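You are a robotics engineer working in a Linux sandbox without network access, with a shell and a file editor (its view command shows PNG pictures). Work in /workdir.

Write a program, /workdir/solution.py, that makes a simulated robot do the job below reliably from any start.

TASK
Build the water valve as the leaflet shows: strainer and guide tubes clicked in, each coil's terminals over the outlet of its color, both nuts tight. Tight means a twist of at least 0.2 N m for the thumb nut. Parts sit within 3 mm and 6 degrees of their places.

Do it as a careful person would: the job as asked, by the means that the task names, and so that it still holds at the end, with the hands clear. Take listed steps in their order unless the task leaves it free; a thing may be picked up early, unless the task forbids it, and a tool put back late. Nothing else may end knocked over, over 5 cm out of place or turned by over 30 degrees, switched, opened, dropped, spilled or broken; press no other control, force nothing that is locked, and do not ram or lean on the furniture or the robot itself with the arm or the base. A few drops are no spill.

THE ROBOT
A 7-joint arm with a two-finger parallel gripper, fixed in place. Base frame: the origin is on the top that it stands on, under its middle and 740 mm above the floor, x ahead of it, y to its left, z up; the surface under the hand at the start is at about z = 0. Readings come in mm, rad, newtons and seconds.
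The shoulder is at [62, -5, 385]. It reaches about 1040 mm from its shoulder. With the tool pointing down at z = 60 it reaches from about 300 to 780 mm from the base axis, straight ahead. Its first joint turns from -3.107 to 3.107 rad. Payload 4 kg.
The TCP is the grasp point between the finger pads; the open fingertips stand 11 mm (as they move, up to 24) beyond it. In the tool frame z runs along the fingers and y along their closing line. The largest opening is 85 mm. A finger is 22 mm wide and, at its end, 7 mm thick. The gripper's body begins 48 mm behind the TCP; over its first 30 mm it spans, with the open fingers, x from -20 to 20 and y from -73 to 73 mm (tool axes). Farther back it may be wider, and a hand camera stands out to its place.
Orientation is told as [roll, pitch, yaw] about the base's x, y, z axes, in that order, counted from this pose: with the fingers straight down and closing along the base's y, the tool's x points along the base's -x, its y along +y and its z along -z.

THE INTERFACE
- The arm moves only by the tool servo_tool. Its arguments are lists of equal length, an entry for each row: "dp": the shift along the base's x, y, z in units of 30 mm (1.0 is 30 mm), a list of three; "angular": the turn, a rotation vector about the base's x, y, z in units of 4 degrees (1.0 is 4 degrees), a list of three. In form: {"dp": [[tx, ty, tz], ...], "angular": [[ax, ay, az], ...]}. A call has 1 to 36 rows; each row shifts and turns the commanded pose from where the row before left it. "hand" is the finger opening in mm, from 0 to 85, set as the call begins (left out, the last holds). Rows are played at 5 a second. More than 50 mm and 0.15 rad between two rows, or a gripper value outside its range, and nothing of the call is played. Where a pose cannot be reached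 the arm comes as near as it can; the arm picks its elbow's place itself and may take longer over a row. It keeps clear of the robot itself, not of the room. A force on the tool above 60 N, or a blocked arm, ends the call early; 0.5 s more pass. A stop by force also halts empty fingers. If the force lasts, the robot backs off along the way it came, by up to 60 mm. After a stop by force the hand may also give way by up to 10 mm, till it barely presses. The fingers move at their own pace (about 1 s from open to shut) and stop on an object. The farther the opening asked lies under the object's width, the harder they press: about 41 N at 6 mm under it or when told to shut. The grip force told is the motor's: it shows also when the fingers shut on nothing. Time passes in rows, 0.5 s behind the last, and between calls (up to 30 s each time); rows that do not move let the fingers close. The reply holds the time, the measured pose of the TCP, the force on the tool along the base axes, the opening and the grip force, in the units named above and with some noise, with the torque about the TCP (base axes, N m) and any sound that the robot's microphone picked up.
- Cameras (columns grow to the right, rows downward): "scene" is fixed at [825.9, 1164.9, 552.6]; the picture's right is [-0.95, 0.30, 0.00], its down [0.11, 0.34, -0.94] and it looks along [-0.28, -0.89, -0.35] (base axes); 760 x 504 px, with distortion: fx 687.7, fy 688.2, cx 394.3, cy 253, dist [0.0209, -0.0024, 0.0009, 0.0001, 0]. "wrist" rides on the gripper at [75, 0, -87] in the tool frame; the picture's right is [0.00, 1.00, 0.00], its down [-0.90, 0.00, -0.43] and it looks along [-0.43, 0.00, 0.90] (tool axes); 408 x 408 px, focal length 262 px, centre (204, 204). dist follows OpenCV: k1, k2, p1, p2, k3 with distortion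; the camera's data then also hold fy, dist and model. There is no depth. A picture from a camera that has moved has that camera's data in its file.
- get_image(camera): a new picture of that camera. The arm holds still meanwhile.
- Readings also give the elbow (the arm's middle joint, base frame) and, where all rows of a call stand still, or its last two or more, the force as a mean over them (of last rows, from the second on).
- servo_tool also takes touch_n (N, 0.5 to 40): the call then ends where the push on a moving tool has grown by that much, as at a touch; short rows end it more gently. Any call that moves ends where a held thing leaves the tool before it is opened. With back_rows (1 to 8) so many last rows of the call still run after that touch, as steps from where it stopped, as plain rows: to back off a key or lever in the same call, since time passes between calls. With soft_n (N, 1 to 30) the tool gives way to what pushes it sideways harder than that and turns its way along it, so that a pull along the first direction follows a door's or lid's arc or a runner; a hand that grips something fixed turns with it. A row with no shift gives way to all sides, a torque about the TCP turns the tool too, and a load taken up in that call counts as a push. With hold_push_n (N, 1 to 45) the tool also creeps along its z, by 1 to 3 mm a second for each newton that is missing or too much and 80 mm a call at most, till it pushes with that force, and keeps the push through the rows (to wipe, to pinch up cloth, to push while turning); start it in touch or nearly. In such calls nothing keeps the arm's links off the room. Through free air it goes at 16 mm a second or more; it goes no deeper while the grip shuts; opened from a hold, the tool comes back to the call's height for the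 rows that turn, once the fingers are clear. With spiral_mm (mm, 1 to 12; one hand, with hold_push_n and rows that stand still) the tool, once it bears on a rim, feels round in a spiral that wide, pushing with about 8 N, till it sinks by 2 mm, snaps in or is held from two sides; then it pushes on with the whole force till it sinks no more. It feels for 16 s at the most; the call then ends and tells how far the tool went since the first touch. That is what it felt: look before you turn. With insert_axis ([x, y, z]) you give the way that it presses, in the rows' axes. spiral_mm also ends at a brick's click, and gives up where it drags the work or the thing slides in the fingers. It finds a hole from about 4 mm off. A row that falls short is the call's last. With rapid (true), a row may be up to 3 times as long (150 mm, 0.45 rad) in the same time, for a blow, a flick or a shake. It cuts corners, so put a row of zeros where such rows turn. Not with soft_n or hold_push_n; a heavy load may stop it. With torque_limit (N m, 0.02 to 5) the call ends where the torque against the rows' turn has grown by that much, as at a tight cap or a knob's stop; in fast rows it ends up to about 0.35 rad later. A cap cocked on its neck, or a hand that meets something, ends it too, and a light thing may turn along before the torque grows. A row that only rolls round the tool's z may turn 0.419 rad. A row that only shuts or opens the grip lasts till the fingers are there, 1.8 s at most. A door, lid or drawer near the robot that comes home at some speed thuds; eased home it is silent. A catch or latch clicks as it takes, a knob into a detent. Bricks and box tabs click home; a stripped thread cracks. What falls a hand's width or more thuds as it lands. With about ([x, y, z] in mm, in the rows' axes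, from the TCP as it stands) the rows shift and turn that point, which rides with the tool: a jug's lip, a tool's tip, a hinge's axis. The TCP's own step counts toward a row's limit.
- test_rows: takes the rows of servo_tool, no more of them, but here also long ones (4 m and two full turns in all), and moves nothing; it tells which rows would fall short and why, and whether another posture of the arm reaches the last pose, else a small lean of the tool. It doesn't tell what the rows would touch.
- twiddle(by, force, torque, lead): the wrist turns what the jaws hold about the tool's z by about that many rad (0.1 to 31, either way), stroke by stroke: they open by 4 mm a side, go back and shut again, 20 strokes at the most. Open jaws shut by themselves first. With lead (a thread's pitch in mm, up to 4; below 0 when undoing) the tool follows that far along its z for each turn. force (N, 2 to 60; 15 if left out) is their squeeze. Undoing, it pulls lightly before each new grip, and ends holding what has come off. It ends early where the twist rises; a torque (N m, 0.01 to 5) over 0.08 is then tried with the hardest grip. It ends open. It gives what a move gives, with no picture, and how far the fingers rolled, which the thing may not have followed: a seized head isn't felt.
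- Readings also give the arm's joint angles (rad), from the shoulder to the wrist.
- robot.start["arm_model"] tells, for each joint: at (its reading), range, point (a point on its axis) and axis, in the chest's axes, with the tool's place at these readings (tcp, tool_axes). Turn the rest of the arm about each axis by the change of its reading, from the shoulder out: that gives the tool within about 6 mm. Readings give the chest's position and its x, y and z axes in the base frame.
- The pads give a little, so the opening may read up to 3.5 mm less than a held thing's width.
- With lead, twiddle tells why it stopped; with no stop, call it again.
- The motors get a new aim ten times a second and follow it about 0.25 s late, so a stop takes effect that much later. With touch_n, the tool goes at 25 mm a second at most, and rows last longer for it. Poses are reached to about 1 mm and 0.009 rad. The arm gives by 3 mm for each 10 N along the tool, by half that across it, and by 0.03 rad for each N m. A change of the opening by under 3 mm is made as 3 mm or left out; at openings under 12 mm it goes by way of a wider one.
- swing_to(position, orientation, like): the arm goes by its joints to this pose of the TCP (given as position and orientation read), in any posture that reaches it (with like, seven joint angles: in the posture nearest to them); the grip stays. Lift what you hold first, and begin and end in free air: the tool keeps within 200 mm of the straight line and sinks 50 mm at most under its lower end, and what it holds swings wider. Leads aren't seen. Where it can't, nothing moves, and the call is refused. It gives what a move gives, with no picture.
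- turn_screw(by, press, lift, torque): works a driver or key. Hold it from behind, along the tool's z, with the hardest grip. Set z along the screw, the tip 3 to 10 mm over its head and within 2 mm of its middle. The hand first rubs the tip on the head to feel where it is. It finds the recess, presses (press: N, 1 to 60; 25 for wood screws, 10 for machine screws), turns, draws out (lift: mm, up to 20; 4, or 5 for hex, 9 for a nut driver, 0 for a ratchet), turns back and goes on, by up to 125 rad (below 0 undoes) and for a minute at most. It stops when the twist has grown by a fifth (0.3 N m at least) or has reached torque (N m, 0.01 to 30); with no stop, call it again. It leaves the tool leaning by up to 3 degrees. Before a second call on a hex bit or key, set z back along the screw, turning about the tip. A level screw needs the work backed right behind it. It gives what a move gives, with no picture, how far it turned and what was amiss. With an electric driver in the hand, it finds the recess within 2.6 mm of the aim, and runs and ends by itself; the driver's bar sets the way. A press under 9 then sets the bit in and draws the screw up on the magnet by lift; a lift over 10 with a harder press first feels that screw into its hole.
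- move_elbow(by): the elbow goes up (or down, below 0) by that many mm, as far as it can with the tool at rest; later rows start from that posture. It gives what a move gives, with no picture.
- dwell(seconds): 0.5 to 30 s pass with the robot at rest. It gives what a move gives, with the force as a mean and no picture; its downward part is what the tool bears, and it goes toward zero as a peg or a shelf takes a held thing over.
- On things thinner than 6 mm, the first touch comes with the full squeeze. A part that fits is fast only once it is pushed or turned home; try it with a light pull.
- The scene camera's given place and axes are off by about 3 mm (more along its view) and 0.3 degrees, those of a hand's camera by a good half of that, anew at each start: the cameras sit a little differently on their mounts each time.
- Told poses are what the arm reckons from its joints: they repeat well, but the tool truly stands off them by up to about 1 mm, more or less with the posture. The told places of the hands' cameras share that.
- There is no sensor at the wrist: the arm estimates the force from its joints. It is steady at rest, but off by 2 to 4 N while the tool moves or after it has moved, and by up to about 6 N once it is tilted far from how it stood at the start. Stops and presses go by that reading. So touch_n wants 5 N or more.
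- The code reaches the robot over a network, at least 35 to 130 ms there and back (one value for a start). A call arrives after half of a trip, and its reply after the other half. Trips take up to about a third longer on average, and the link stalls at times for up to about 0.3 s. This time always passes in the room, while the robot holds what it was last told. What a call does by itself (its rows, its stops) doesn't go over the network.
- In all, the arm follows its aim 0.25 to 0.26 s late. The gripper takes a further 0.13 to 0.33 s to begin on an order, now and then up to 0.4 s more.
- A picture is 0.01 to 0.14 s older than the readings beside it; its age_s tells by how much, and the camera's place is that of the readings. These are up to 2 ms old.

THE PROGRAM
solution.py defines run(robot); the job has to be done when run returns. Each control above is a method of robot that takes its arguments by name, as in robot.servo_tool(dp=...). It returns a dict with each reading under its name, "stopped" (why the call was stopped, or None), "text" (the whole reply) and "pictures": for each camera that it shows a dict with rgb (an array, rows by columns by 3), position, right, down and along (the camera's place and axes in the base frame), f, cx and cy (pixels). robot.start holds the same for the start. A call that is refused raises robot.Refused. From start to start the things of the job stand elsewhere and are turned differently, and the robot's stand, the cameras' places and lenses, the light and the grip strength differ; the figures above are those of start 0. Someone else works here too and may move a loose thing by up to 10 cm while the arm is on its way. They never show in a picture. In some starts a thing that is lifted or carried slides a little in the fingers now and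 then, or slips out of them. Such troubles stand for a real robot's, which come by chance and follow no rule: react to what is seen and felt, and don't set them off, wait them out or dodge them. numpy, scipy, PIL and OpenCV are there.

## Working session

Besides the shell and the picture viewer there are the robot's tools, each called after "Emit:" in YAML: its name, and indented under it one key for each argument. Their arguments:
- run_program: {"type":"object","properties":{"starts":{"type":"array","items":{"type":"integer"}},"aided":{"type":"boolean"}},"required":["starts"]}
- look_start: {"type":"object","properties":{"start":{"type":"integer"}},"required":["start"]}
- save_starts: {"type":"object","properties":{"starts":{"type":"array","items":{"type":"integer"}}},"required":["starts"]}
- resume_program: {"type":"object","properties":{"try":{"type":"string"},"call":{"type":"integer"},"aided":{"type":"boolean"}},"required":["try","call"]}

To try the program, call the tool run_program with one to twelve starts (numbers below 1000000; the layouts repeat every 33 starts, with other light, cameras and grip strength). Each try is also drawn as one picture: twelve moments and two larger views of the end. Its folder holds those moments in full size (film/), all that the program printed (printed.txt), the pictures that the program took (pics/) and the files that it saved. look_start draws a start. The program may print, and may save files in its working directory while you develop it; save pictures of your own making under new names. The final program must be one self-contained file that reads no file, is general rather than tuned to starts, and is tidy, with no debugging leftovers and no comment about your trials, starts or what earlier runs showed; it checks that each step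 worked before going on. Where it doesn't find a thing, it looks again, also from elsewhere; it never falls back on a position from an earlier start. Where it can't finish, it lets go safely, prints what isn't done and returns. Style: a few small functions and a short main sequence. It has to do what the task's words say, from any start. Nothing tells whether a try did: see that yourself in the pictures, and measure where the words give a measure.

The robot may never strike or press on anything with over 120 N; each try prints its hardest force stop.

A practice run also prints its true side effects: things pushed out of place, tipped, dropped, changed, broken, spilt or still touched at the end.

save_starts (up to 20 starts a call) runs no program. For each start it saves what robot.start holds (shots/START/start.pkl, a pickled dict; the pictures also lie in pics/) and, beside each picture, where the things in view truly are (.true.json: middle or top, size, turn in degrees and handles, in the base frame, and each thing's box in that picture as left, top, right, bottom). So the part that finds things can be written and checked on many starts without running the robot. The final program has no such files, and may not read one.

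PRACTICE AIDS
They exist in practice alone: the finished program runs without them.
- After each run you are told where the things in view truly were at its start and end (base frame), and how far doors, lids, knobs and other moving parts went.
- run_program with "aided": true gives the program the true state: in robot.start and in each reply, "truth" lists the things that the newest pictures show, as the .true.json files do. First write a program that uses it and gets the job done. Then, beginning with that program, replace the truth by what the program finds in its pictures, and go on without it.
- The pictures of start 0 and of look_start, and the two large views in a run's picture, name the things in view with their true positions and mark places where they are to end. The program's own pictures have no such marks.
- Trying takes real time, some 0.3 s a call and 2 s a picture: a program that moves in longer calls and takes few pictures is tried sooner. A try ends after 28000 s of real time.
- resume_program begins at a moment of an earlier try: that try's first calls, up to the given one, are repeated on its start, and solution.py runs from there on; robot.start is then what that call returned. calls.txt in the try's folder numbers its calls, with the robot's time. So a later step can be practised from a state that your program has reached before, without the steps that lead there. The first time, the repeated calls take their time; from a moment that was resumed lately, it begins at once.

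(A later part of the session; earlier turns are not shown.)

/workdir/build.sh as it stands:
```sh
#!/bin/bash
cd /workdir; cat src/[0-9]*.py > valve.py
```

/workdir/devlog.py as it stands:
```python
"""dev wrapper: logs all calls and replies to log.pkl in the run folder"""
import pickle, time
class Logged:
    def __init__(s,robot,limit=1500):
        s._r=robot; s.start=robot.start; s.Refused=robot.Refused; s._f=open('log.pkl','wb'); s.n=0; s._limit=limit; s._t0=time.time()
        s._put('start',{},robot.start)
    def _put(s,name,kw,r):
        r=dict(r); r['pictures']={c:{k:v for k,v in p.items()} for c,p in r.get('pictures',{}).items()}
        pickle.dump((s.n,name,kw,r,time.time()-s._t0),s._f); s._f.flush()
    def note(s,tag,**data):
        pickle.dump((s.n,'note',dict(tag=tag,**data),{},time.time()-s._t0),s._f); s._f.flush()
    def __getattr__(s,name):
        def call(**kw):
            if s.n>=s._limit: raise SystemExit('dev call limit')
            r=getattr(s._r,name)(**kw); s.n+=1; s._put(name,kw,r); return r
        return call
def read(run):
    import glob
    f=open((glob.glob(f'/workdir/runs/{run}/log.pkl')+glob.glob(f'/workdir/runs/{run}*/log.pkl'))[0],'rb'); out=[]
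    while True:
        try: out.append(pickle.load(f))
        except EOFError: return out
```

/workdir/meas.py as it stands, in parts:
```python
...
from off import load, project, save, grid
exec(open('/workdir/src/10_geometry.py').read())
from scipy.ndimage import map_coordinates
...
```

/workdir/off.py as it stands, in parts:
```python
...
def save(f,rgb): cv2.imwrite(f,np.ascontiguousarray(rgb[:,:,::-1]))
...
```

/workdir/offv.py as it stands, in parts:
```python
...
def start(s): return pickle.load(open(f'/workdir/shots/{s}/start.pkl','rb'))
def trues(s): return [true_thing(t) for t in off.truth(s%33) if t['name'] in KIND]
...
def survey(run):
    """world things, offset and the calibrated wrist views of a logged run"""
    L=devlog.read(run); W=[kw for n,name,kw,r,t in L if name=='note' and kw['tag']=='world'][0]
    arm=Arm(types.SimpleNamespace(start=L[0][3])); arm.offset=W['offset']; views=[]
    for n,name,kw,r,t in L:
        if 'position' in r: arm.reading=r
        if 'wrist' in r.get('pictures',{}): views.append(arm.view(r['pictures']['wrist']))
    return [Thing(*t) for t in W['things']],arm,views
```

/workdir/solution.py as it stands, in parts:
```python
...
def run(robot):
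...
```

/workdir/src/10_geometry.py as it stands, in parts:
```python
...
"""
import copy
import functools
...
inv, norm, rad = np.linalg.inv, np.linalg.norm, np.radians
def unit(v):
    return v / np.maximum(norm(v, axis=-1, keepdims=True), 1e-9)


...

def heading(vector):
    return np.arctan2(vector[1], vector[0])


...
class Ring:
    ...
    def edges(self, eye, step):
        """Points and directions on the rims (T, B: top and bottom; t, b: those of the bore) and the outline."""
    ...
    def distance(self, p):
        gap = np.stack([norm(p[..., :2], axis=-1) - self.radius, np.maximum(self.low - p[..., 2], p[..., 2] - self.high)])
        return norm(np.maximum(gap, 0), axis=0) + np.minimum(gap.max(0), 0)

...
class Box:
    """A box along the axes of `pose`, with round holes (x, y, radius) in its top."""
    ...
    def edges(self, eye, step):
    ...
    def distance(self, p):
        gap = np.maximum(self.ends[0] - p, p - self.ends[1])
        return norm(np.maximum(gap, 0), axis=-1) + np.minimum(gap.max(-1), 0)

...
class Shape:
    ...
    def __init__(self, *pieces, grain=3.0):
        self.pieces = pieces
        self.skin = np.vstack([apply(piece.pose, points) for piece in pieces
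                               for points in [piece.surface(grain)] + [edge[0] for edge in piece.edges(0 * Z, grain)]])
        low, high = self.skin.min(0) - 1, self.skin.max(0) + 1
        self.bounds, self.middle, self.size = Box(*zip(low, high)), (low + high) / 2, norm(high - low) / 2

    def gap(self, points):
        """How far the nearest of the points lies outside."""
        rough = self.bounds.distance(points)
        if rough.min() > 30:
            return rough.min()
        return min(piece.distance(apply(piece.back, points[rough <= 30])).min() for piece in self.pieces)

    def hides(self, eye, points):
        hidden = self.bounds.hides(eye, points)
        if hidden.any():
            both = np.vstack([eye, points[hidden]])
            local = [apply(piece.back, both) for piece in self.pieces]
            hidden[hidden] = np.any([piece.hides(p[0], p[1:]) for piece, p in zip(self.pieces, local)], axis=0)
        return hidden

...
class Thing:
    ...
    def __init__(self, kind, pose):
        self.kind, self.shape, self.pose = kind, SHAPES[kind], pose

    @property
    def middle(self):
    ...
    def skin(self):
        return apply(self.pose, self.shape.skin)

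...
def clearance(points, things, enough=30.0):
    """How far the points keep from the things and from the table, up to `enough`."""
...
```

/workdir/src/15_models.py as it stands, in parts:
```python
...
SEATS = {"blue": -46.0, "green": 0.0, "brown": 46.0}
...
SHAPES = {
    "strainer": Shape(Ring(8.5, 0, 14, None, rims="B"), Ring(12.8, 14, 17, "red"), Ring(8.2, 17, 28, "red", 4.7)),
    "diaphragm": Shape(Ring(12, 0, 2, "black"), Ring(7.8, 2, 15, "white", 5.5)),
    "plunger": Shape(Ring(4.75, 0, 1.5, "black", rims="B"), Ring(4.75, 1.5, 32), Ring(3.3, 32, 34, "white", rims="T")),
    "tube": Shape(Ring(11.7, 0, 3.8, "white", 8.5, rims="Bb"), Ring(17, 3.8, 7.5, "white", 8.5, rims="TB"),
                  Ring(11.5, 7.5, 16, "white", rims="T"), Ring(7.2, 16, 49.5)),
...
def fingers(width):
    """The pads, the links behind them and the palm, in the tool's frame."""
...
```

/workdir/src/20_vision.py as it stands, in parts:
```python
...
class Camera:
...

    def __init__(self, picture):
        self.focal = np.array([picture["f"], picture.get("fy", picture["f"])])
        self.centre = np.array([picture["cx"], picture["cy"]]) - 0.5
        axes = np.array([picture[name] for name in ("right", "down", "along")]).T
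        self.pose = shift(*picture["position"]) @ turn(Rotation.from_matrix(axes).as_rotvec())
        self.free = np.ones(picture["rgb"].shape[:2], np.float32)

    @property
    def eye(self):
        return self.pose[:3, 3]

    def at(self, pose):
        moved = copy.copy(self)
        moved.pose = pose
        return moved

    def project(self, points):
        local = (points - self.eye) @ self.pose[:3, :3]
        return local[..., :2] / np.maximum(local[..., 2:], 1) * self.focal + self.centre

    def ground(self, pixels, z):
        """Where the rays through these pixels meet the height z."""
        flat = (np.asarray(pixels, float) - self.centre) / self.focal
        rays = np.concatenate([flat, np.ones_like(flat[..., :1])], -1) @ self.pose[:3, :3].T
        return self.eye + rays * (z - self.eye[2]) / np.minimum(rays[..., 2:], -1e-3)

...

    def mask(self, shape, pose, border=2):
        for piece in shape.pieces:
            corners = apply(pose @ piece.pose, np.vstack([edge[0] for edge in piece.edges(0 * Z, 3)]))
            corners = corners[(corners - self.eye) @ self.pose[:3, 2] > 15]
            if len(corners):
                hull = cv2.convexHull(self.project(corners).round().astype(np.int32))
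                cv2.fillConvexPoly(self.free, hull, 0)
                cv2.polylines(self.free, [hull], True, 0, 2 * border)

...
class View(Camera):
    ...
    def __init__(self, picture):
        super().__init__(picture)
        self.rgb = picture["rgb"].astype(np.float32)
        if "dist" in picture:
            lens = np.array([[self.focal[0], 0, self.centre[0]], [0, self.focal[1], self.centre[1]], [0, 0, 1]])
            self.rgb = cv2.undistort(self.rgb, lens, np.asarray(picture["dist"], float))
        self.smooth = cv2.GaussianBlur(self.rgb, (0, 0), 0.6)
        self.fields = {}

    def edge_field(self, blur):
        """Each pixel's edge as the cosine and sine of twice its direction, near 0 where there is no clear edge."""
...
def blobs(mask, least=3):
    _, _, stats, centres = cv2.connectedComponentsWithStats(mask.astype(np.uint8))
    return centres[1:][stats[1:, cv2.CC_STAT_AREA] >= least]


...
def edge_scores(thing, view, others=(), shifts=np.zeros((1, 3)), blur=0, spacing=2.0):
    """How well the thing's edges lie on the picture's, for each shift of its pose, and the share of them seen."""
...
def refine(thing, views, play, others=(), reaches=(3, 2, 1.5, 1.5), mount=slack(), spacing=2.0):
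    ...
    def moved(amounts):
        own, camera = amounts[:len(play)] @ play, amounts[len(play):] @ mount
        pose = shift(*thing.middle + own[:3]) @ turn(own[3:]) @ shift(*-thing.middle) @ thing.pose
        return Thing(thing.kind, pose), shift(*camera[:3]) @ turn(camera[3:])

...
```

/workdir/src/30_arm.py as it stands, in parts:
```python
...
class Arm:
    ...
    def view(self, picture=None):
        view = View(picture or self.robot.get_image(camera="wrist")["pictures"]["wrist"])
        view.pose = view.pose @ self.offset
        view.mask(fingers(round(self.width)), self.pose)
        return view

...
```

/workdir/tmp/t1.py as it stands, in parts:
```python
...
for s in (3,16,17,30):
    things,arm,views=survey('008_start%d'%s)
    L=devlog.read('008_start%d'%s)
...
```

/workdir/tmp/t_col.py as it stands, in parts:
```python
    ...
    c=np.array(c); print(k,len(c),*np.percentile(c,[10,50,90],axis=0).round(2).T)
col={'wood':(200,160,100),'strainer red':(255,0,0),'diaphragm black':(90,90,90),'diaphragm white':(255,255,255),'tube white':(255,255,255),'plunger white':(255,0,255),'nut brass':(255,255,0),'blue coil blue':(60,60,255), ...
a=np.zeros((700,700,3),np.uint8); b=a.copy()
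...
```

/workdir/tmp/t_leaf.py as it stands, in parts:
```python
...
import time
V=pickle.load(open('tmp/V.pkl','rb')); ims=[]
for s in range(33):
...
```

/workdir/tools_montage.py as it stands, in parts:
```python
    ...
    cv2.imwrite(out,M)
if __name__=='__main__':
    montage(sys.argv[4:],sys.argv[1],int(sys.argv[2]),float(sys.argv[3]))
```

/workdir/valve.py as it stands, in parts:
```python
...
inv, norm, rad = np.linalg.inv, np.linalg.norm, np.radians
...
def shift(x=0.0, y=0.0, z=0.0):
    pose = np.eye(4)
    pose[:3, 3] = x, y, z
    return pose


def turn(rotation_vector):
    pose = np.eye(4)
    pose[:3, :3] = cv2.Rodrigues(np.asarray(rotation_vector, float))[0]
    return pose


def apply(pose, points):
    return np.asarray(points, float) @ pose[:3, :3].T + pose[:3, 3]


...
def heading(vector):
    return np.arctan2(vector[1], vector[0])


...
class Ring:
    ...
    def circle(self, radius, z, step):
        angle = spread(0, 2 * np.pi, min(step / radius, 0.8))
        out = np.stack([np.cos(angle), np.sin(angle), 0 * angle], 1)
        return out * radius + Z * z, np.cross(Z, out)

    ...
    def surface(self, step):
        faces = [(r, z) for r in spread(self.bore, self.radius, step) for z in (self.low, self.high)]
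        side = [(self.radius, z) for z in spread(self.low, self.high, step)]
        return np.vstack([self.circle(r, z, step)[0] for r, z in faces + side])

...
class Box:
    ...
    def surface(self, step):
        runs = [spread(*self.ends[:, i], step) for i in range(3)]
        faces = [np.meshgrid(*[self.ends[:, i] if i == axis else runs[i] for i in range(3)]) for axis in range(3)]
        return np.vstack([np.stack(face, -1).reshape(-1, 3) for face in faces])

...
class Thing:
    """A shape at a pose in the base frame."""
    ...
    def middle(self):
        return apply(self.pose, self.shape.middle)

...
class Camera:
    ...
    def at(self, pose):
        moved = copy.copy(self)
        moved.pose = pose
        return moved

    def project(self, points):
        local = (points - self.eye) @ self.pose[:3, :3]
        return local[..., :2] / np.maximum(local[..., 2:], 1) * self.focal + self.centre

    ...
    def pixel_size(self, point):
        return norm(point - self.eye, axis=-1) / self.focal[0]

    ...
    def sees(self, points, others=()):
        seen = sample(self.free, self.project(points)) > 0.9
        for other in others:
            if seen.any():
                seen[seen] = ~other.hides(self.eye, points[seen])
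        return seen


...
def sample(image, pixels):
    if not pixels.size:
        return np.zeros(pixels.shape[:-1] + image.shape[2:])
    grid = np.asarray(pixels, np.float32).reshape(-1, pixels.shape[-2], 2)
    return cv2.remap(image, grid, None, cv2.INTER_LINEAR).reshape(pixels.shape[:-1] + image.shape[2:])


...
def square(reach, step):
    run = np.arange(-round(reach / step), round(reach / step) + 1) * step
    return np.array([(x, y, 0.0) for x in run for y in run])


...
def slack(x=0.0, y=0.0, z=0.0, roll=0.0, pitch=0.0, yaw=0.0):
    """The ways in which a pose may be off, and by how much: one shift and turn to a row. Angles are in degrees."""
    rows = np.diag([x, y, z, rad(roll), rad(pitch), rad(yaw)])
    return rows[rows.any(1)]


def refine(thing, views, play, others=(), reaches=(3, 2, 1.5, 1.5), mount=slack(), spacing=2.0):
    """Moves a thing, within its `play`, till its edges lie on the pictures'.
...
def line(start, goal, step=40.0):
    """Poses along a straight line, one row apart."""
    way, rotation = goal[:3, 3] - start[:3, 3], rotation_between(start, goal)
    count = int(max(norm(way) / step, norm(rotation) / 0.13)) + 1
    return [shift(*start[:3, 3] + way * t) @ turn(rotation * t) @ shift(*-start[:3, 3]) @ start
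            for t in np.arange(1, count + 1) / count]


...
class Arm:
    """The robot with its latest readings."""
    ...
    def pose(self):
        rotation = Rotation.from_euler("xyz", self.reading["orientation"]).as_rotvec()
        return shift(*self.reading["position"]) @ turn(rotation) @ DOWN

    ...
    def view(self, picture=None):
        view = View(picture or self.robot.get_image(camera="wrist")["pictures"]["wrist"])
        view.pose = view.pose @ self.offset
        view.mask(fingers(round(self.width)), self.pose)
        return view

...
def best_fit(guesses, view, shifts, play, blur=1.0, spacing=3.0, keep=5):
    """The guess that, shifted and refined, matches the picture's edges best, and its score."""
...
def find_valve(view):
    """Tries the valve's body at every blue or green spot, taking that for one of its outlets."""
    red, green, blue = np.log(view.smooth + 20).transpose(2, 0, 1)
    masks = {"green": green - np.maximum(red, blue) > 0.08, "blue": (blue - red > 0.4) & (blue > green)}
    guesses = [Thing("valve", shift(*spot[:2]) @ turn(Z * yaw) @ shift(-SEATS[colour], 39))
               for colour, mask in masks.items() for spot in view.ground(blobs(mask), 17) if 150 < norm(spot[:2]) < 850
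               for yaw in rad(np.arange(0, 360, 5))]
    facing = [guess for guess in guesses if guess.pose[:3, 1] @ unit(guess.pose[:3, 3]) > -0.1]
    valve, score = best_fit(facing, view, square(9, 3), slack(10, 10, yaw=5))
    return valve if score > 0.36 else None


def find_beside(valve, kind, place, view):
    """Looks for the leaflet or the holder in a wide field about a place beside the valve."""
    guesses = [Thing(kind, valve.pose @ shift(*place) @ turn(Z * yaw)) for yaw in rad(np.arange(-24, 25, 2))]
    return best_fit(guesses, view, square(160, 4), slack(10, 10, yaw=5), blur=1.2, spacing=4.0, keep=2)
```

View /workdir/tmp/a.png

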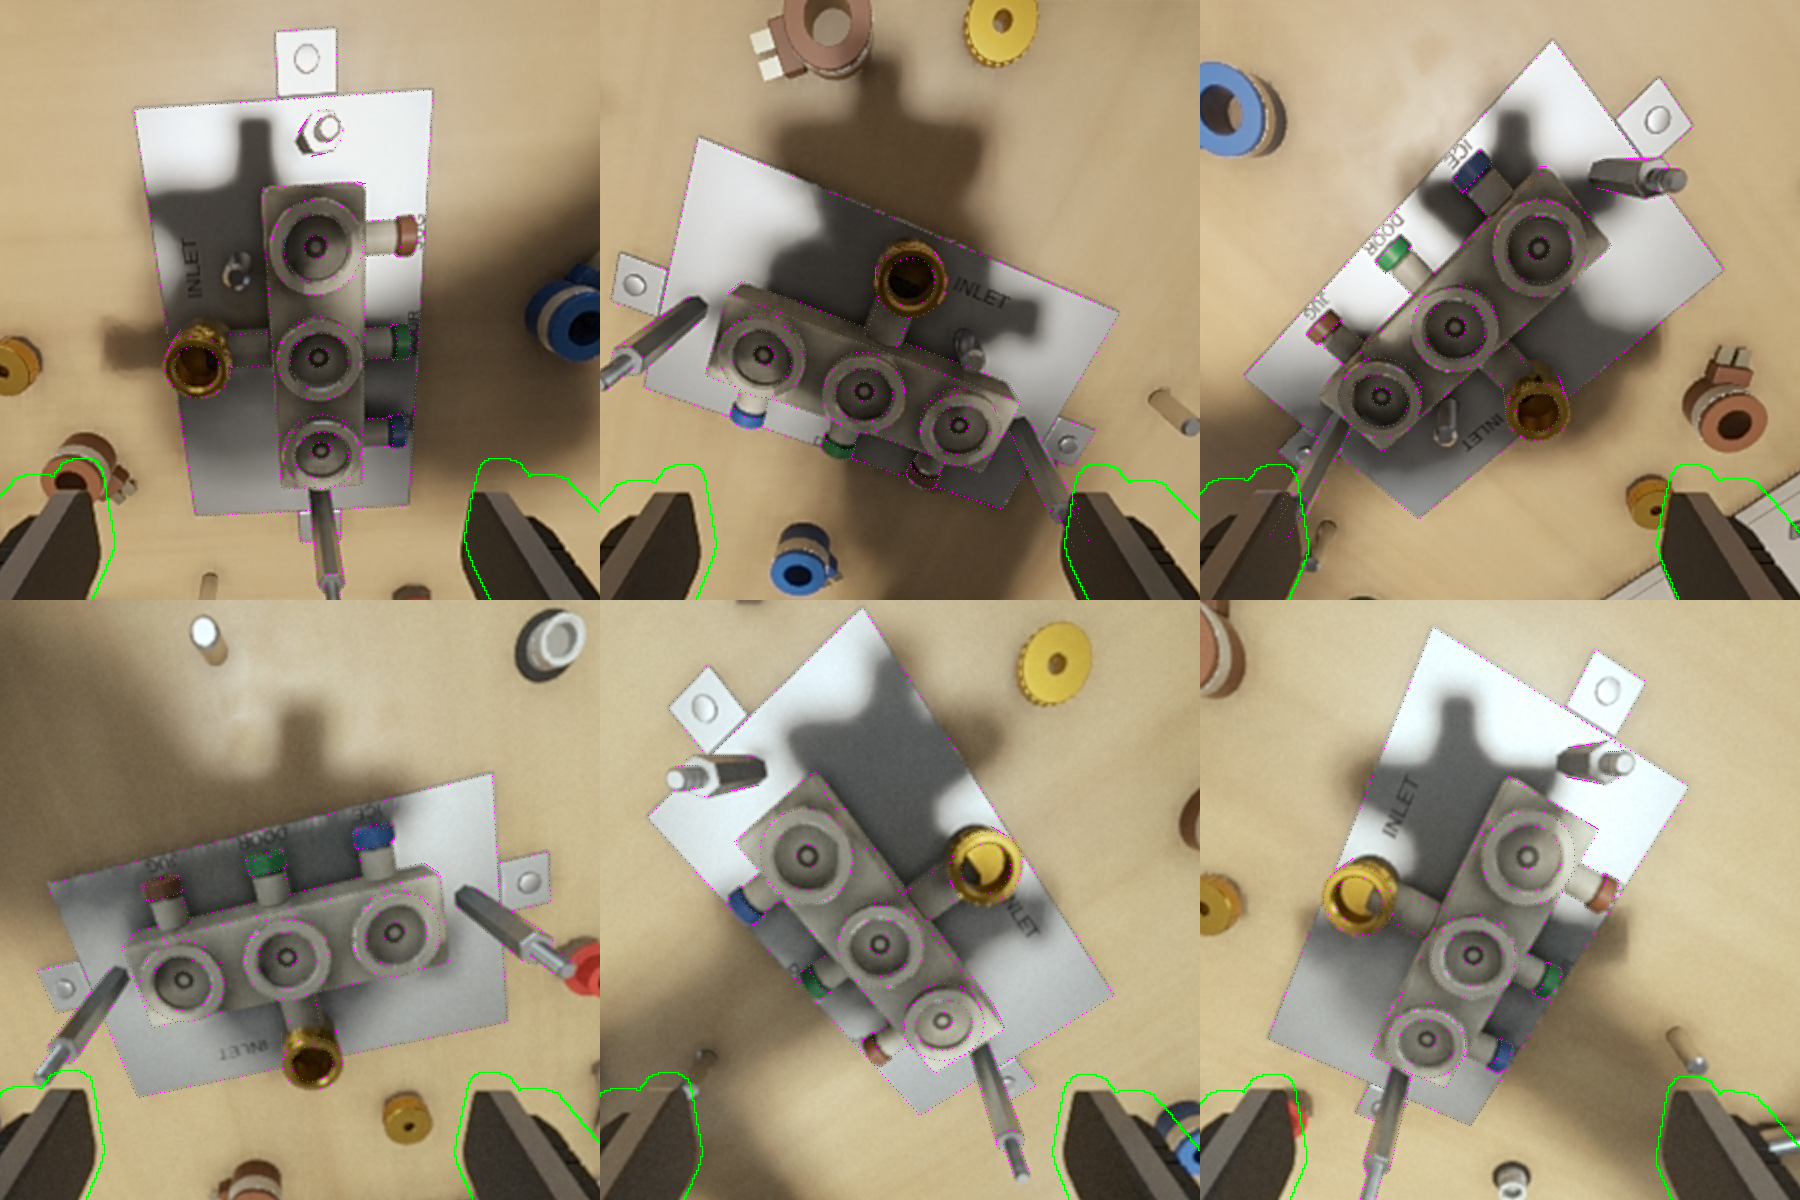

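```bash
cd /workdir; cat > tmp/data.py <<'E'
from offv import *
import glob,os
def recal(run):
    things,arm,views=survey(run)
    raw=[v.at(v.pose@inv(arm.offset)) for v in views]
    fits=[best_fit([Thing('valve',things[0].pose@turn(Z*rad(a))) for a in (-2,0,2)],v,square(16,1.5),slack(5,5,3,yaw=3),keep=2)[0] for v in raw[1:4]]
    th=Thing('valve',shift(*np.mean([f.pose[:3,3] for f in fits],0)[:2])@turn(Z*heading(fits[1].pose[:,0])))
    th,o=refine(th,raw[1:4],slack(10,10,yaw=3),reaches=(5,3,2,1.5,1.5,1.5),mount=slack(2,2,2,.3,.3,.3))
    things[0]=th; arm.offset=o; pics=[]
    for n,name,kw,r,t in devlog.read(run):
        if 'position' in r: last=r
        if 'wrist' in r.get('pictures',{}): pics.append((last['position'],last['orientation'],last['width'],r['pictures']['wrist']))
    return dict(things=[(t.kind,t.pose) for t in things],offset=o,pics=pics)
def load(run):
    f=f'/workdir/tmp/{run}.pkl'
    if not os.path.exists(f): pickle.dump(recal(run),open(f,'wb'))
    D=pickle.load(open(f,'rb')); s=int(run.split('start')[1])
    arm=Arm(types.SimpleNamespace(start=start(s%33))); arm.offset=D['offset']; views=[]
    for p,o,w,pic in D['pics']:
        arm.reading=dict(position=p,orientation=o,width=w); views.append(arm.view(pic))
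    return [Thing(*t) for t in D['things']],views,trues(s)
E
cat > tmp/t2.py <<'E'
from tmp.data import *
import matplotlib
E
python -c "import matplotlib; print(matplotlib.__version__)"; cat > tmp/t2.py <<'E'
from tmp.data import *
S={}
def add(k,v): S.setdefault(k,[]).append(v)
sets=[load('008_start%d'%s) for s in (3,16,17,30)]
V=pickle.load(open('tmp/V.pkl','rb'))
for s in range(33):
    st=start(s); arm=Arm(types.SimpleNamespace(start=st)); sets.append(([Thing('valve',V[s])],[arm.view(st['pictures']['wrist'])],trues(s)))
for things,views,T in sets:
    for v in views[:12]:
        lg=np.log(v.smooth+8); uv=np.dstack([lg[...,0]-lg[...,1],lg[...,2]-lg[...,1]])
        G=apply(things[0].pose,square(450,12)*(1,.4,0)); G=G[v.sees(G,things)]
        if len(G)<100: continue
        ref=np.median(sample(uv,v.project(G)),0)
        L=lg[...,1]-np.log(cv2.medianBlur(v.rgb[...,1].astype(np.uint8),41)+8.)
        F=np.dstack([uv-ref,L]).astype(np.float32); add('table',sample(F,v.project(G))[::10]); add('ref',np.r_[ref,0][None])
        for t in T:
            if not v.sees(t.middle[None],things)[0] or v.pixel_size(t.middle)>2: continue
            t=refine(t,[v],slack(2,2))[0]
            for i,p in enumerate(t.shape.pieces):
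                if not p.paint: continue
                P=apply(t.pose@p.pose,p.surface(3)); P=P[v.sees(P,things+[t])]
                if len(P): add(t.kind+' '+p.paint,sample(F,v.project(P))[::3])
im=np.full((900,1500,3),255,np.uint8)
col={'table':(200,170,120),'strainer red':(255,0,0),'diaphragm black':(0,0,0),'diaphragm white':(120,120,255),'plunger black':(90,90,90),'plunger white':(255,0,255),'tube white':(0,200,255),'blue coil blue':(0,0,255),'green coil green':(0,170,0),'brown coil brown':(130,60,0),'yoke white':(150,150,150),'nut brass':(220,200,0)}
rng=np.random.default_rng(0)
for k,a in S.items():
    a=np.vstack(a); print(k,len(a),*np.percentile(a,[10,50,90],axis=0).T)
    if k in col:
        for u,v_,l in a[rng.permutation(len(a))[:1500]]:
            cv2.circle(im,(int(450+u*450),int(450-v_*450)),1,col[k],-1); cv2.circle(im,(int(1250+l*150),int(450-v_*450)),1,col[k],-1)
for g in np.arange(-1,1.01,.2):
    cv2.line(im,(int(450+g*450),0),(int(450+g*450),900),(200,200,200)); cv2.line(im,(0,int(450-g*450)),(1500,int(450-g*450)),(200,200,200)); cv2.putText(im,'%.1f'%g,(int(450+g*450),890),0,.4,(0,0,0)); cv2.putText(im,'%.1f'%g,(0,int(450-g*450)),0,.4,(0,0,0))
for g in np.arange(-2,1.1,.5): cv2.putText(im,'%.1f'%g,(int(1250+g*150),870),0,.4,(0,0,0)); cv2.line(im,(int(1250+g*150),0),(int(1250+g*150),900),(200,200,200))
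off.save('tmp/a.png',im)
E
python tmp/t2.py
```

```text
table 16935 [-0.05  0.    0.06] [-0.05 -0.    0.11] [-0.09  0.    0.04]
ref 81 [0.06 0.14 0.17] [-0.37 -0.32 -0.25] [0. 0. 0.]
diaphragm black 1342 [-0.11  0.01  0.07] [-0.05  0.05  0.24] [-1.19 -0.44 -0.07]
diaphragm white 1529 [-0.13 -0.08 -0.02] [0.12 0.21 0.27] [-0.64 -0.16  0.16]
plunger black 182 [-0.1   0.04  0.09] [-0.11 -0.05  0.25] [-0.51 -0.32 -0.21]
plunger white 463 [-0.14 -0.09 -0.02] [0.14 0.24 0.31] [-0.49 -0.16  0.39]
brown coil brown 1712 [0.04 0.21 0.35] [-0.2  -0.03  0.11] [-1.16 -0.53 -0.15]
tube white 4004 [-0.14 -0.09 -0.  ] [0.08 0.21 0.28] [-0.39  0.03  0.27]
nut brass 1698 [0.05 0.16 0.29] [-0.8 -0.6 -0.3] [-0.71 -0.4   0.07]
strainer red 1185 [0.27 0.76 1.2 ] [-0.04  0.08  0.22] [-1.41 -0.82 -0.3 ]
blue coil blue 1498 [-0.65 -0.19  0.02] [0.15 0.49 0.79] [-0.82 -0.33 -0.03]
green coil green 1282 [-0.9  -0.38 -0.06] [-0.29 -0.14  0.01] [-0.65 -0.17  0.03]
yoke white 4370 [-0.16 -0.13 -0.01] [0.1  0.29 0.35] [-0.3   0.    0.24]Traceback (most recent call last):
  File "<string>", line 1, in <module>
    import matplotlib; print(matplotlib.__version__)
    ^^^^^^^^^^^^^^^^^
ModuleNotFoundError: No module named 'matplotlib'
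```

View /workdir/tmp/a.png

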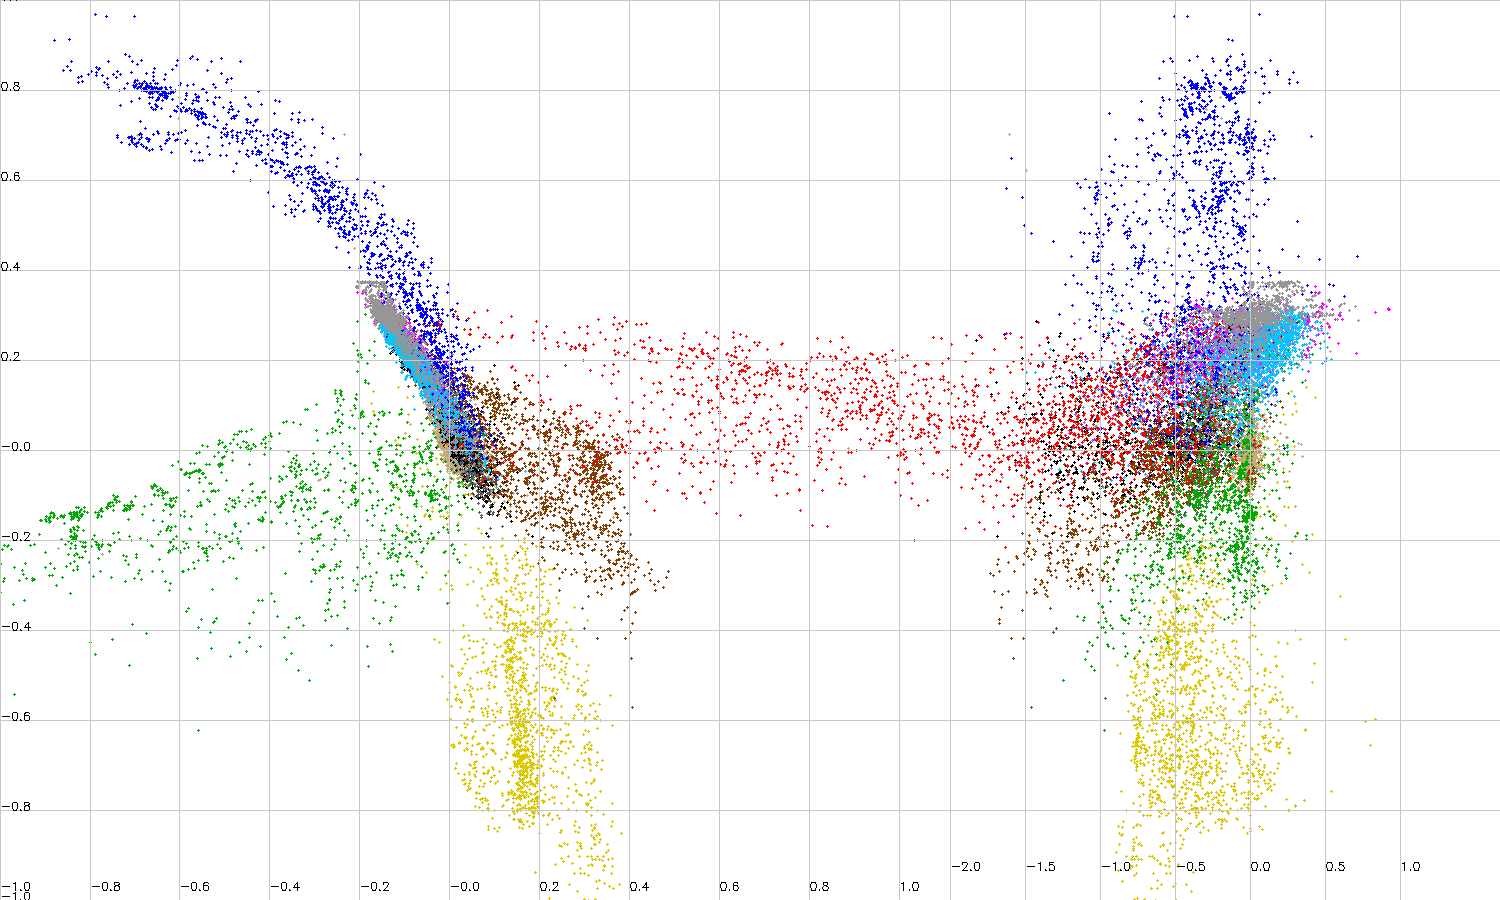

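```bash
cd /workdir; python - <<'E'
s=open('src/10_geometry.py').read()
s=s.replace('''        self.bounds, self.middle, self.size = Box(*zip(low, high)), (low + high) / 2, norm(high - low) / 2
''','''        self.bounds, self.middle, self.size = Box(*zip(low, high)), (low + high) / 2, norm(high - low) / 2
        self.paints = {}
        for paint in {piece.paint for piece in pieces} - {None}:
            points = np.vstack([apply(p.pose, p.surface(grain * 0.6)) for p in pieces if p.paint == paint])
            self.paints[paint] = np.random.default_rng(0).permutation(points)[:250]
''')
s=s.replace('''def heading(vector):''','''def ramp(value, zero, one):
    return np.clip((value - zero) / (one - zero), 0, 1)


def heading(vector):''')
s=s.replace('''        self.kind, self.shape, self.pose = kind, SHAPES[kind], pose
''','''        self.kind, self.shape, self.pose = kind, SHAPES[kind], pose
        self.score = self.weight = 0.0
''')
s=s.replace('''    def hides(self, eye, points):
        back = inv(self.pose)
''','''    @property
    def tilt(self):
        return np.arccos(np.clip(self.pose[2, 2], -1, 1))

    def moved(self, offset, rotation=0 * Z):
        """The thing shifted, and turned about its middle."""
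        return Thing(self.kind, shift(*self.middle + offset) @ turn(rotation) @ shift(*-self.middle) @ self.pose)

    def hides(self, eye, points):
        back = inv(self.pose)
''')
open('src/10_geometry.py','w').write(s)
s=open('src/20_vision.py').read()
s=s.replace('''        pose = shift(*thing.middle + own[:3]) @ turn(own[3:]) @ shift(*-thing.middle) @ thing.pose
        return Thing(thing.kind, pose), shift''','''        return thing.moved(own[:3], own[3:]), shift''')
s=s.replace('''    def mask(self, shape, pose, border=2):
        for piece in shape.pieces:
''','''    def cover(self, image, pieces, pose, border=2):
        """Blanks what these pieces of a shape cover in the image."""
        for piece in pieces:
''')
s=s.replace('''cv2.fillConvexPoly(self.free, hull, 0)
                cv2.polylines(self.free, [hull]''','''cv2.fillConvexPoly(image, hull, 0)
                cv2.polylines(image, [hull]''')
s=s.replace('''        self.fields = {}

''','''        level = np.log(self.smooth + 8)
        self.chroma = level[..., ::2] - level[..., 1:2]
        self.fields, self.paints = {}, {}

    def tell_paints(self, wood):
        """How well each pixel's colour goes with each paint. `wood` is the table's chroma in this camera."""
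        red, blue = (self.chroma - wood).transpose(2, 0, 1)
        warm = red + 0.48 * blue
        light = (self.smooth[..., 1] + 8) / (cv2.medianBlur(self.rgb[..., 1].astype(np.uint8), 51) + 8.0)
        paints = {"red": ramp(warm, 0.25, 0.45),
                  "brown": ramp(warm, 0.04, 0.12) * ramp(warm, 0.5, 0.38) * ramp(blue, -0.4, -0.25),
                  "green": ramp(warm, -0.08, -0.2) * ramp(red, -0.05, -0.15) * ramp(blue, 0.25, 0.15),
                  "blue": ramp(blue, 0.35, 0.45),
                  "brass": ramp(blue, -0.17, -0.32) * ramp(red, -0.1, 0) * ramp(warm, 0.15, 0.05),
                  "white": ramp(blue, 0.05, 0.17) * ramp(blue, 0.48, 0.38) * ramp(abs(warm), 0.14, 0.07),
                  "black": ramp(light, 0.85, 0.55) * ramp(abs(warm), 0.2, 0.1)}
        self.paints = {name: paint.astype(np.float32) for name, paint in paints.items()}

''')
open('src/20_vision.py','w').write(s)
s=open('src/30_arm.py').read()
s=s.replace("view.mask(fingers(round(self.width)), self.pose)","view.cover(view.free, fingers(round(self.width)).pieces, self.pose)")
open('src/30_arm.py','w').write(s)
E
cat > src/40_find.py <<'E'


# ---------------------------------------------------------------- finding things

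def best_fit(guesses, view, shifts, play, others=(), blur=1.0, keep=2):
    """The guesses that, shifted and refined, lie best on the picture's edges."""
    tried = []
    for guess in guesses:
        scores, share = edge_scores(guess, view, others, shifts, blur, spacing=3.0)
        tried.append((scores.max() * np.sqrt(share), guess.moved(shifts[scores.argmax()])))
    tried.sort(key=lambda entry: -entry[0])
    return [refine(thing, [view], play, others)[0] for score, thing in tried[:keep] if score > 0.12]


def clearest(things, view, least):
    rated = [(np.sqrt(share) * scores[0], thing) for thing in things for scores, share in [edge_scores(thing, view)]]
    score, thing = max(rated, key=lambda entry: entry[0], default=(0, None))
    return thing if score > least else None


def find_valve(view):
    """Tries the valve's body at every blue or green spot, taking that for one of its outlets."""
    red, green, blue = np.log(view.smooth + 20).transpose(2, 0, 1)
    masks = {"green": green - np.maximum(red, blue) > 0.08, "blue": (blue - red > 0.4) & (blue > green)}
    guesses = [Thing("valve", shift(*spot[:2]) @ turn(Z * yaw) @ shift(-SEATS[colour], 39))
               for colour, mask in masks.items() for spot in view.ground(blobs(mask), 17) if 150 < norm(spot[:2]) < 850
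               for yaw in rad(np.arange(0, 360, 5))]
    facing = [guess for guess in guesses if guess.pose[:3, 1] @ unit(guess.pose[:3, 3]) > -0.1]
    return clearest(best_fit(facing, view, square(9, 3), slack(10, 10, yaw=5), keep=6), view, 0.36)


def find_beside(valve, kind, place, view):
    """Looks for the leaflet or the holder in a wide field about a place beside the valve."""
    guesses = [Thing(kind, valve.pose @ shift(*place) @ turn(Z * yaw)) for yaw in rad(np.arange(-24, 25, 2))]
    return clearest(best_fit(guesses, view, square(160, 4), slack(10, 10, yaw=5), blur=1.2), view, 0.36)


def paint_score(part, view, others):
    """How well the picture has the part's colours where the part would show them."""
    shares = []
    for paint, points in part.shape.paints.items():
        points = apply(part.pose, points)
        points = points[view.sees(points, [part, *others])]
        if len(points) > 5:
            shares.append(sample(view.paints[paint], view.project(points)).mean())
    return np.mean(shares) if shares else 0.5


def match(part, view, others):
    """How well a part matches the picture, and how much that picture has to say about it."""
    scores, share = edge_scores(part, view, others)
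    part.dbg = scores[0], paint_score(part, view, others), share
    return scores[0] * (0.3 + 0.7 * min(1, 1.5 * part.dbg[1])), share ** 2 / max(view.pixel_size(part.middle), 0.6) ** 2


@functools.cache
def resting(kind, tilt):
    """The part's pose as it rests over the origin with its axis tilted by so many degrees."""
    pose = turn(X * rad(tilt))
    return shift(*-apply(pose, SHAPES[kind].middle)[:2], -apply(pose, SHAPES[kind].skin)[:, 2].min()) @ pose


def yaws(kind, tilt):
    """The headings worth trying."""
    if kind == "yoke":
        return rad(np.arange(0, 180, 4))
    return rad(np.arange(0, 360, 15)) if tilt % 180 or "coil" in kind else [0.0]


def rest_play(part):
    turns = part.kind == "yoke" or "coil" in part.kind or 0.1 < part.tilt < 3
    return slack(4, 4, yaw=8 * turns)


def spots(view, kind, known):
    """Pixels where there are edges and the kind's colour, and no known thing."""
    free = view.free.copy()
    for thing in known:
        flat = thing.kind in ("valve", "holder")
        view.cover(free, thing.shape.pieces[flat:], thing.pose, 3)
    busy = ramp(cv2.GaussianBlur(norm(view.edge_field(0), axis=2) * free, (0, 0), 2), 0.08, 0.35)
    size = 7 / view.pixel_size(view.ground(view.centre, 0))
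    level = cv2.GaussianBlur(busy * free * view.paints.get(PARTS[kind].paint, 1), (0, 0), size * 0.7)
    window = np.ones((int(2 * size) * 2 + 1,) * 2)
    rows, columns = np.nonzero((level == cv2.dilate(level, window)) & (level > 0.12))
    return np.stack([columns, rows], 1)[np.argsort(-level[rows, columns])]
E
cat >> src/15_models.py <<'E'


Part = collections.namedtuple("Part", "count paint tilts")
PARTS = {**{colour + " coil": Part(1, colour, (0,)) for colour in SEATS},
         "strainer": Part(1, "red", (0, 110)), "nut": Part(2, "brass", (0,)), "tube": Part(3, "white", (0, 103)),
         "diaphragm": Part(3, "white", (0,)), "yoke": Part(1, "white", (0,)), "plunger": Part(3, None, (0, 90))}
E
sed -i 's/^import copy$/import collections\nimport copy/' src/10_geometry.py
./build.sh
cat > tmp/t3.py <<'E'
from tmp.data import *
import time,sys
def floor(things,p):
    for t in things:
        if t.kind in('valve','holder'):
            plate=t.shape.pieces[0]
            if plate.distance(apply(inv(t.pose),p)*(1,1,0))<=0: return plate.ends[1,2]
    return 0.
def search(view,kind,pixel,known):
    best=(0,0,None); 
    for tilt in PARTS[kind].tilts:
        rest=resting(kind,tilt); h=apply(rest,SHAPES[kind].middle)[2]
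        p=view.ground(pixel,h); p=view.ground(pixel,h+floor(known,p)); px=view.pixel_size(p)
        near=[t for t in known if norm(t.middle-p)<t.shape.size+130 and t.kind not in('wall','prop')]
        fits=[]
        if kind=='yoke':
            tried=[]
            for y in yaws(kind,tilt):
                g=Thing(kind,shift(*p[:2])@turn(Z*y)@rest); sh=apply(turn(Z*y),[(a,b,0) for a in np.arange(-90,91,4) for b in np.arange(-15,16,2.5)])
                sc,share=edge_scores(g,view,(),sh,1.0,5); tried.append((sc.max()*share,g.moved(sh[sc.argmax()])))
            fits=best_fit([g for _,g in sorted(tried,key=lambda e:-e[0])[:3]],view,square(3,1.5),slack(4,4,yaw=4),near,keep=1)
        else:
            G=[Thing(kind,shift(*p[:2],floor(known,p))@turn(Z*y)@rest) for y in yaws(kind,tilt)]
            fits=best_fit(G,view,square(16,1.5*px),rest_play(G[0]),(),keep=1+(len(G)>1))
        for f in fits:
            if clearance(f.skin[::5],near,5)<-2: continue
            sc,w=match(f,view,near)
            if f.dbg[2]>.5 and sc>best[0]: best=(sc,w,f)
    return best
if __name__=='__main__':
  for s in map(int,sys.argv[1:]):
    things,views,T=load('008_start%d'%s)
    G=apply(things[0].pose,square(450,12)*(1,.4,0))
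    wood=np.median(np.vstack([sample(v.chroma,v.project(G[v.sees(G,things)])) for v in views[:4]]),0)
    out=[]
    for i,v in enumerate(views[:9]):
        t0=time.time(); v.tell_paints(wood); known=list(things); n=0
        for kind in PARTS:
            for pixel in spots(v,kind,known):
                p=v.ground(pixel,12); L=apply(inv(things[0].pose),p)
                if v.pixel_size(p)>2.1 or abs(L[0])>580 or abs(L[1])>380 or any(t.shape.gap(apply(inv(t.pose),p[None]))<3 for t in known[6:]): continue
                sc,w,f=search(v,kind,pixel,known); n+=1
                if f is None: continue
                ok=any(t.kind==kind and norm(t.middle-f.middle)<7 and t.pose[:3,2]@f.pose[:3,2]>(.9 if kind!='plunger' else -2) for t in T)
                close=min(T,key=lambda t:norm(t.middle-f.middle))
                out.append((kind,ok,sc,*f.dbg,v.pixel_size(p),i,round(np.degrees(f.tilt)),close.kind if norm(close.middle-f.middle)<40 else str(L[:2].round())))
                if ok: known.append(f)
        miss=[t.kind+' %.1f'%v.pixel_size(t.middle) for t in T if v.pixel_size(t.middle)<2 and edge_scores(t,v,things)[1]>.8 and not any(norm(t.middle-k.middle)<7 for k in known)]
        print(s,i,'searches',n,'%.1fs'%(time.time()-t0),'found',len(known)-6,'missed',miss)
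    pickle.dump(out,open('tmp/det%d.pkl'%s,'wb'))
E
(python tmp/t3.py 3 30 > tmp/o1 & python tmp/t3.py 16 17 > tmp/o2; wait); cat tmp/o1 tmp/o2; cat > tmp/t4.py <<'E'
import pickle,glob,numpy as np
O=[(f[7:-4],)+o for f in glob.glob('tmp/det*.pkl') for o in pickle.load(open(f,'rb'))]
for k in dict.fromkeys(o[1] for o in O):
    T=sorted([o for o in O if o[1]==k and o[2]],key=lambda o:o[3]); F=sorted([o for o in O if o[1]==k and not o[2]],key=lambda o:-o[3])
    f=lambda o:'%.2f(e%.2f p%.2f s%.1f px%.1f %s/%d t%d %s)'%(o[3],o[4],o[5],o[6],o[7],o[0],o[8],o[9],'' if o[2] else o[10])
    print(k,len(T),'median %.2f'%T[len(T)//2][3],'\n  true',*map(f,T[:4]),'\n  false',len(F),*map(f,F[:5]))
E
python tmp/t4.py
```

```text
Traceback (most recent call last):
  File "/workdir/tmp/t3.py", line 39, in <module>
    for pixel in spots(v,kind,known):
                 ~~~~~^^^^^^^^^^^^^^
  File "/workdir/valve.py", line 714, in spots
    view.cover(free, thing.shape.pieces[flat:], thing.pose, 3)
    ~~~~~~~~~~^^^^^^^^^^^^^^^^^^^^^^^^^^^^^^^^^^^^^^^^^^^^^^^^
  File "/workdir/valve.py", line 345, in cover
    corners = apply(pose @ piece.pose, np.vstack([edge[0] for edge in piece.edges(0 * Z, 3)]))
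                                       ~~~~~~~~~^^^^^^^^^^^^^^^^^^^^^^^^^^^^^^^^^^^^^^^^^^^^^
ValueError: need at least one array to concatenate
Traceback (most recent call last):
  File "/workdir/tmp/t3.py", line 39, in <module>
    for pixel in spots(v,kind,known):
                 ~~~~~^^^^^^^^^^^^^^
  File "/workdir/valve.py", line 714, in spots
    view.cover(free, thing.shape.pieces[flat:], thing.pose, 3)
    ~~~~~~~~~~^^^^^^^^^^^^^^^^^^^^^^^^^^^^^^^^^^^^^^^^^^^^^^^^
  File "/workdir/valve.py", line 345, in cover
    corners = apply(pose @ piece.pose, np.vstack([edge[0] for edge in piece.edges(0 * Z, 3)]))
                                       ~~~~~~~~~^^^^^^^^^^^^^^^^^^^^^^^^^^^^^^^^^^^^^^^^^^^^^
ValueError: need at least one array to concatenate
```

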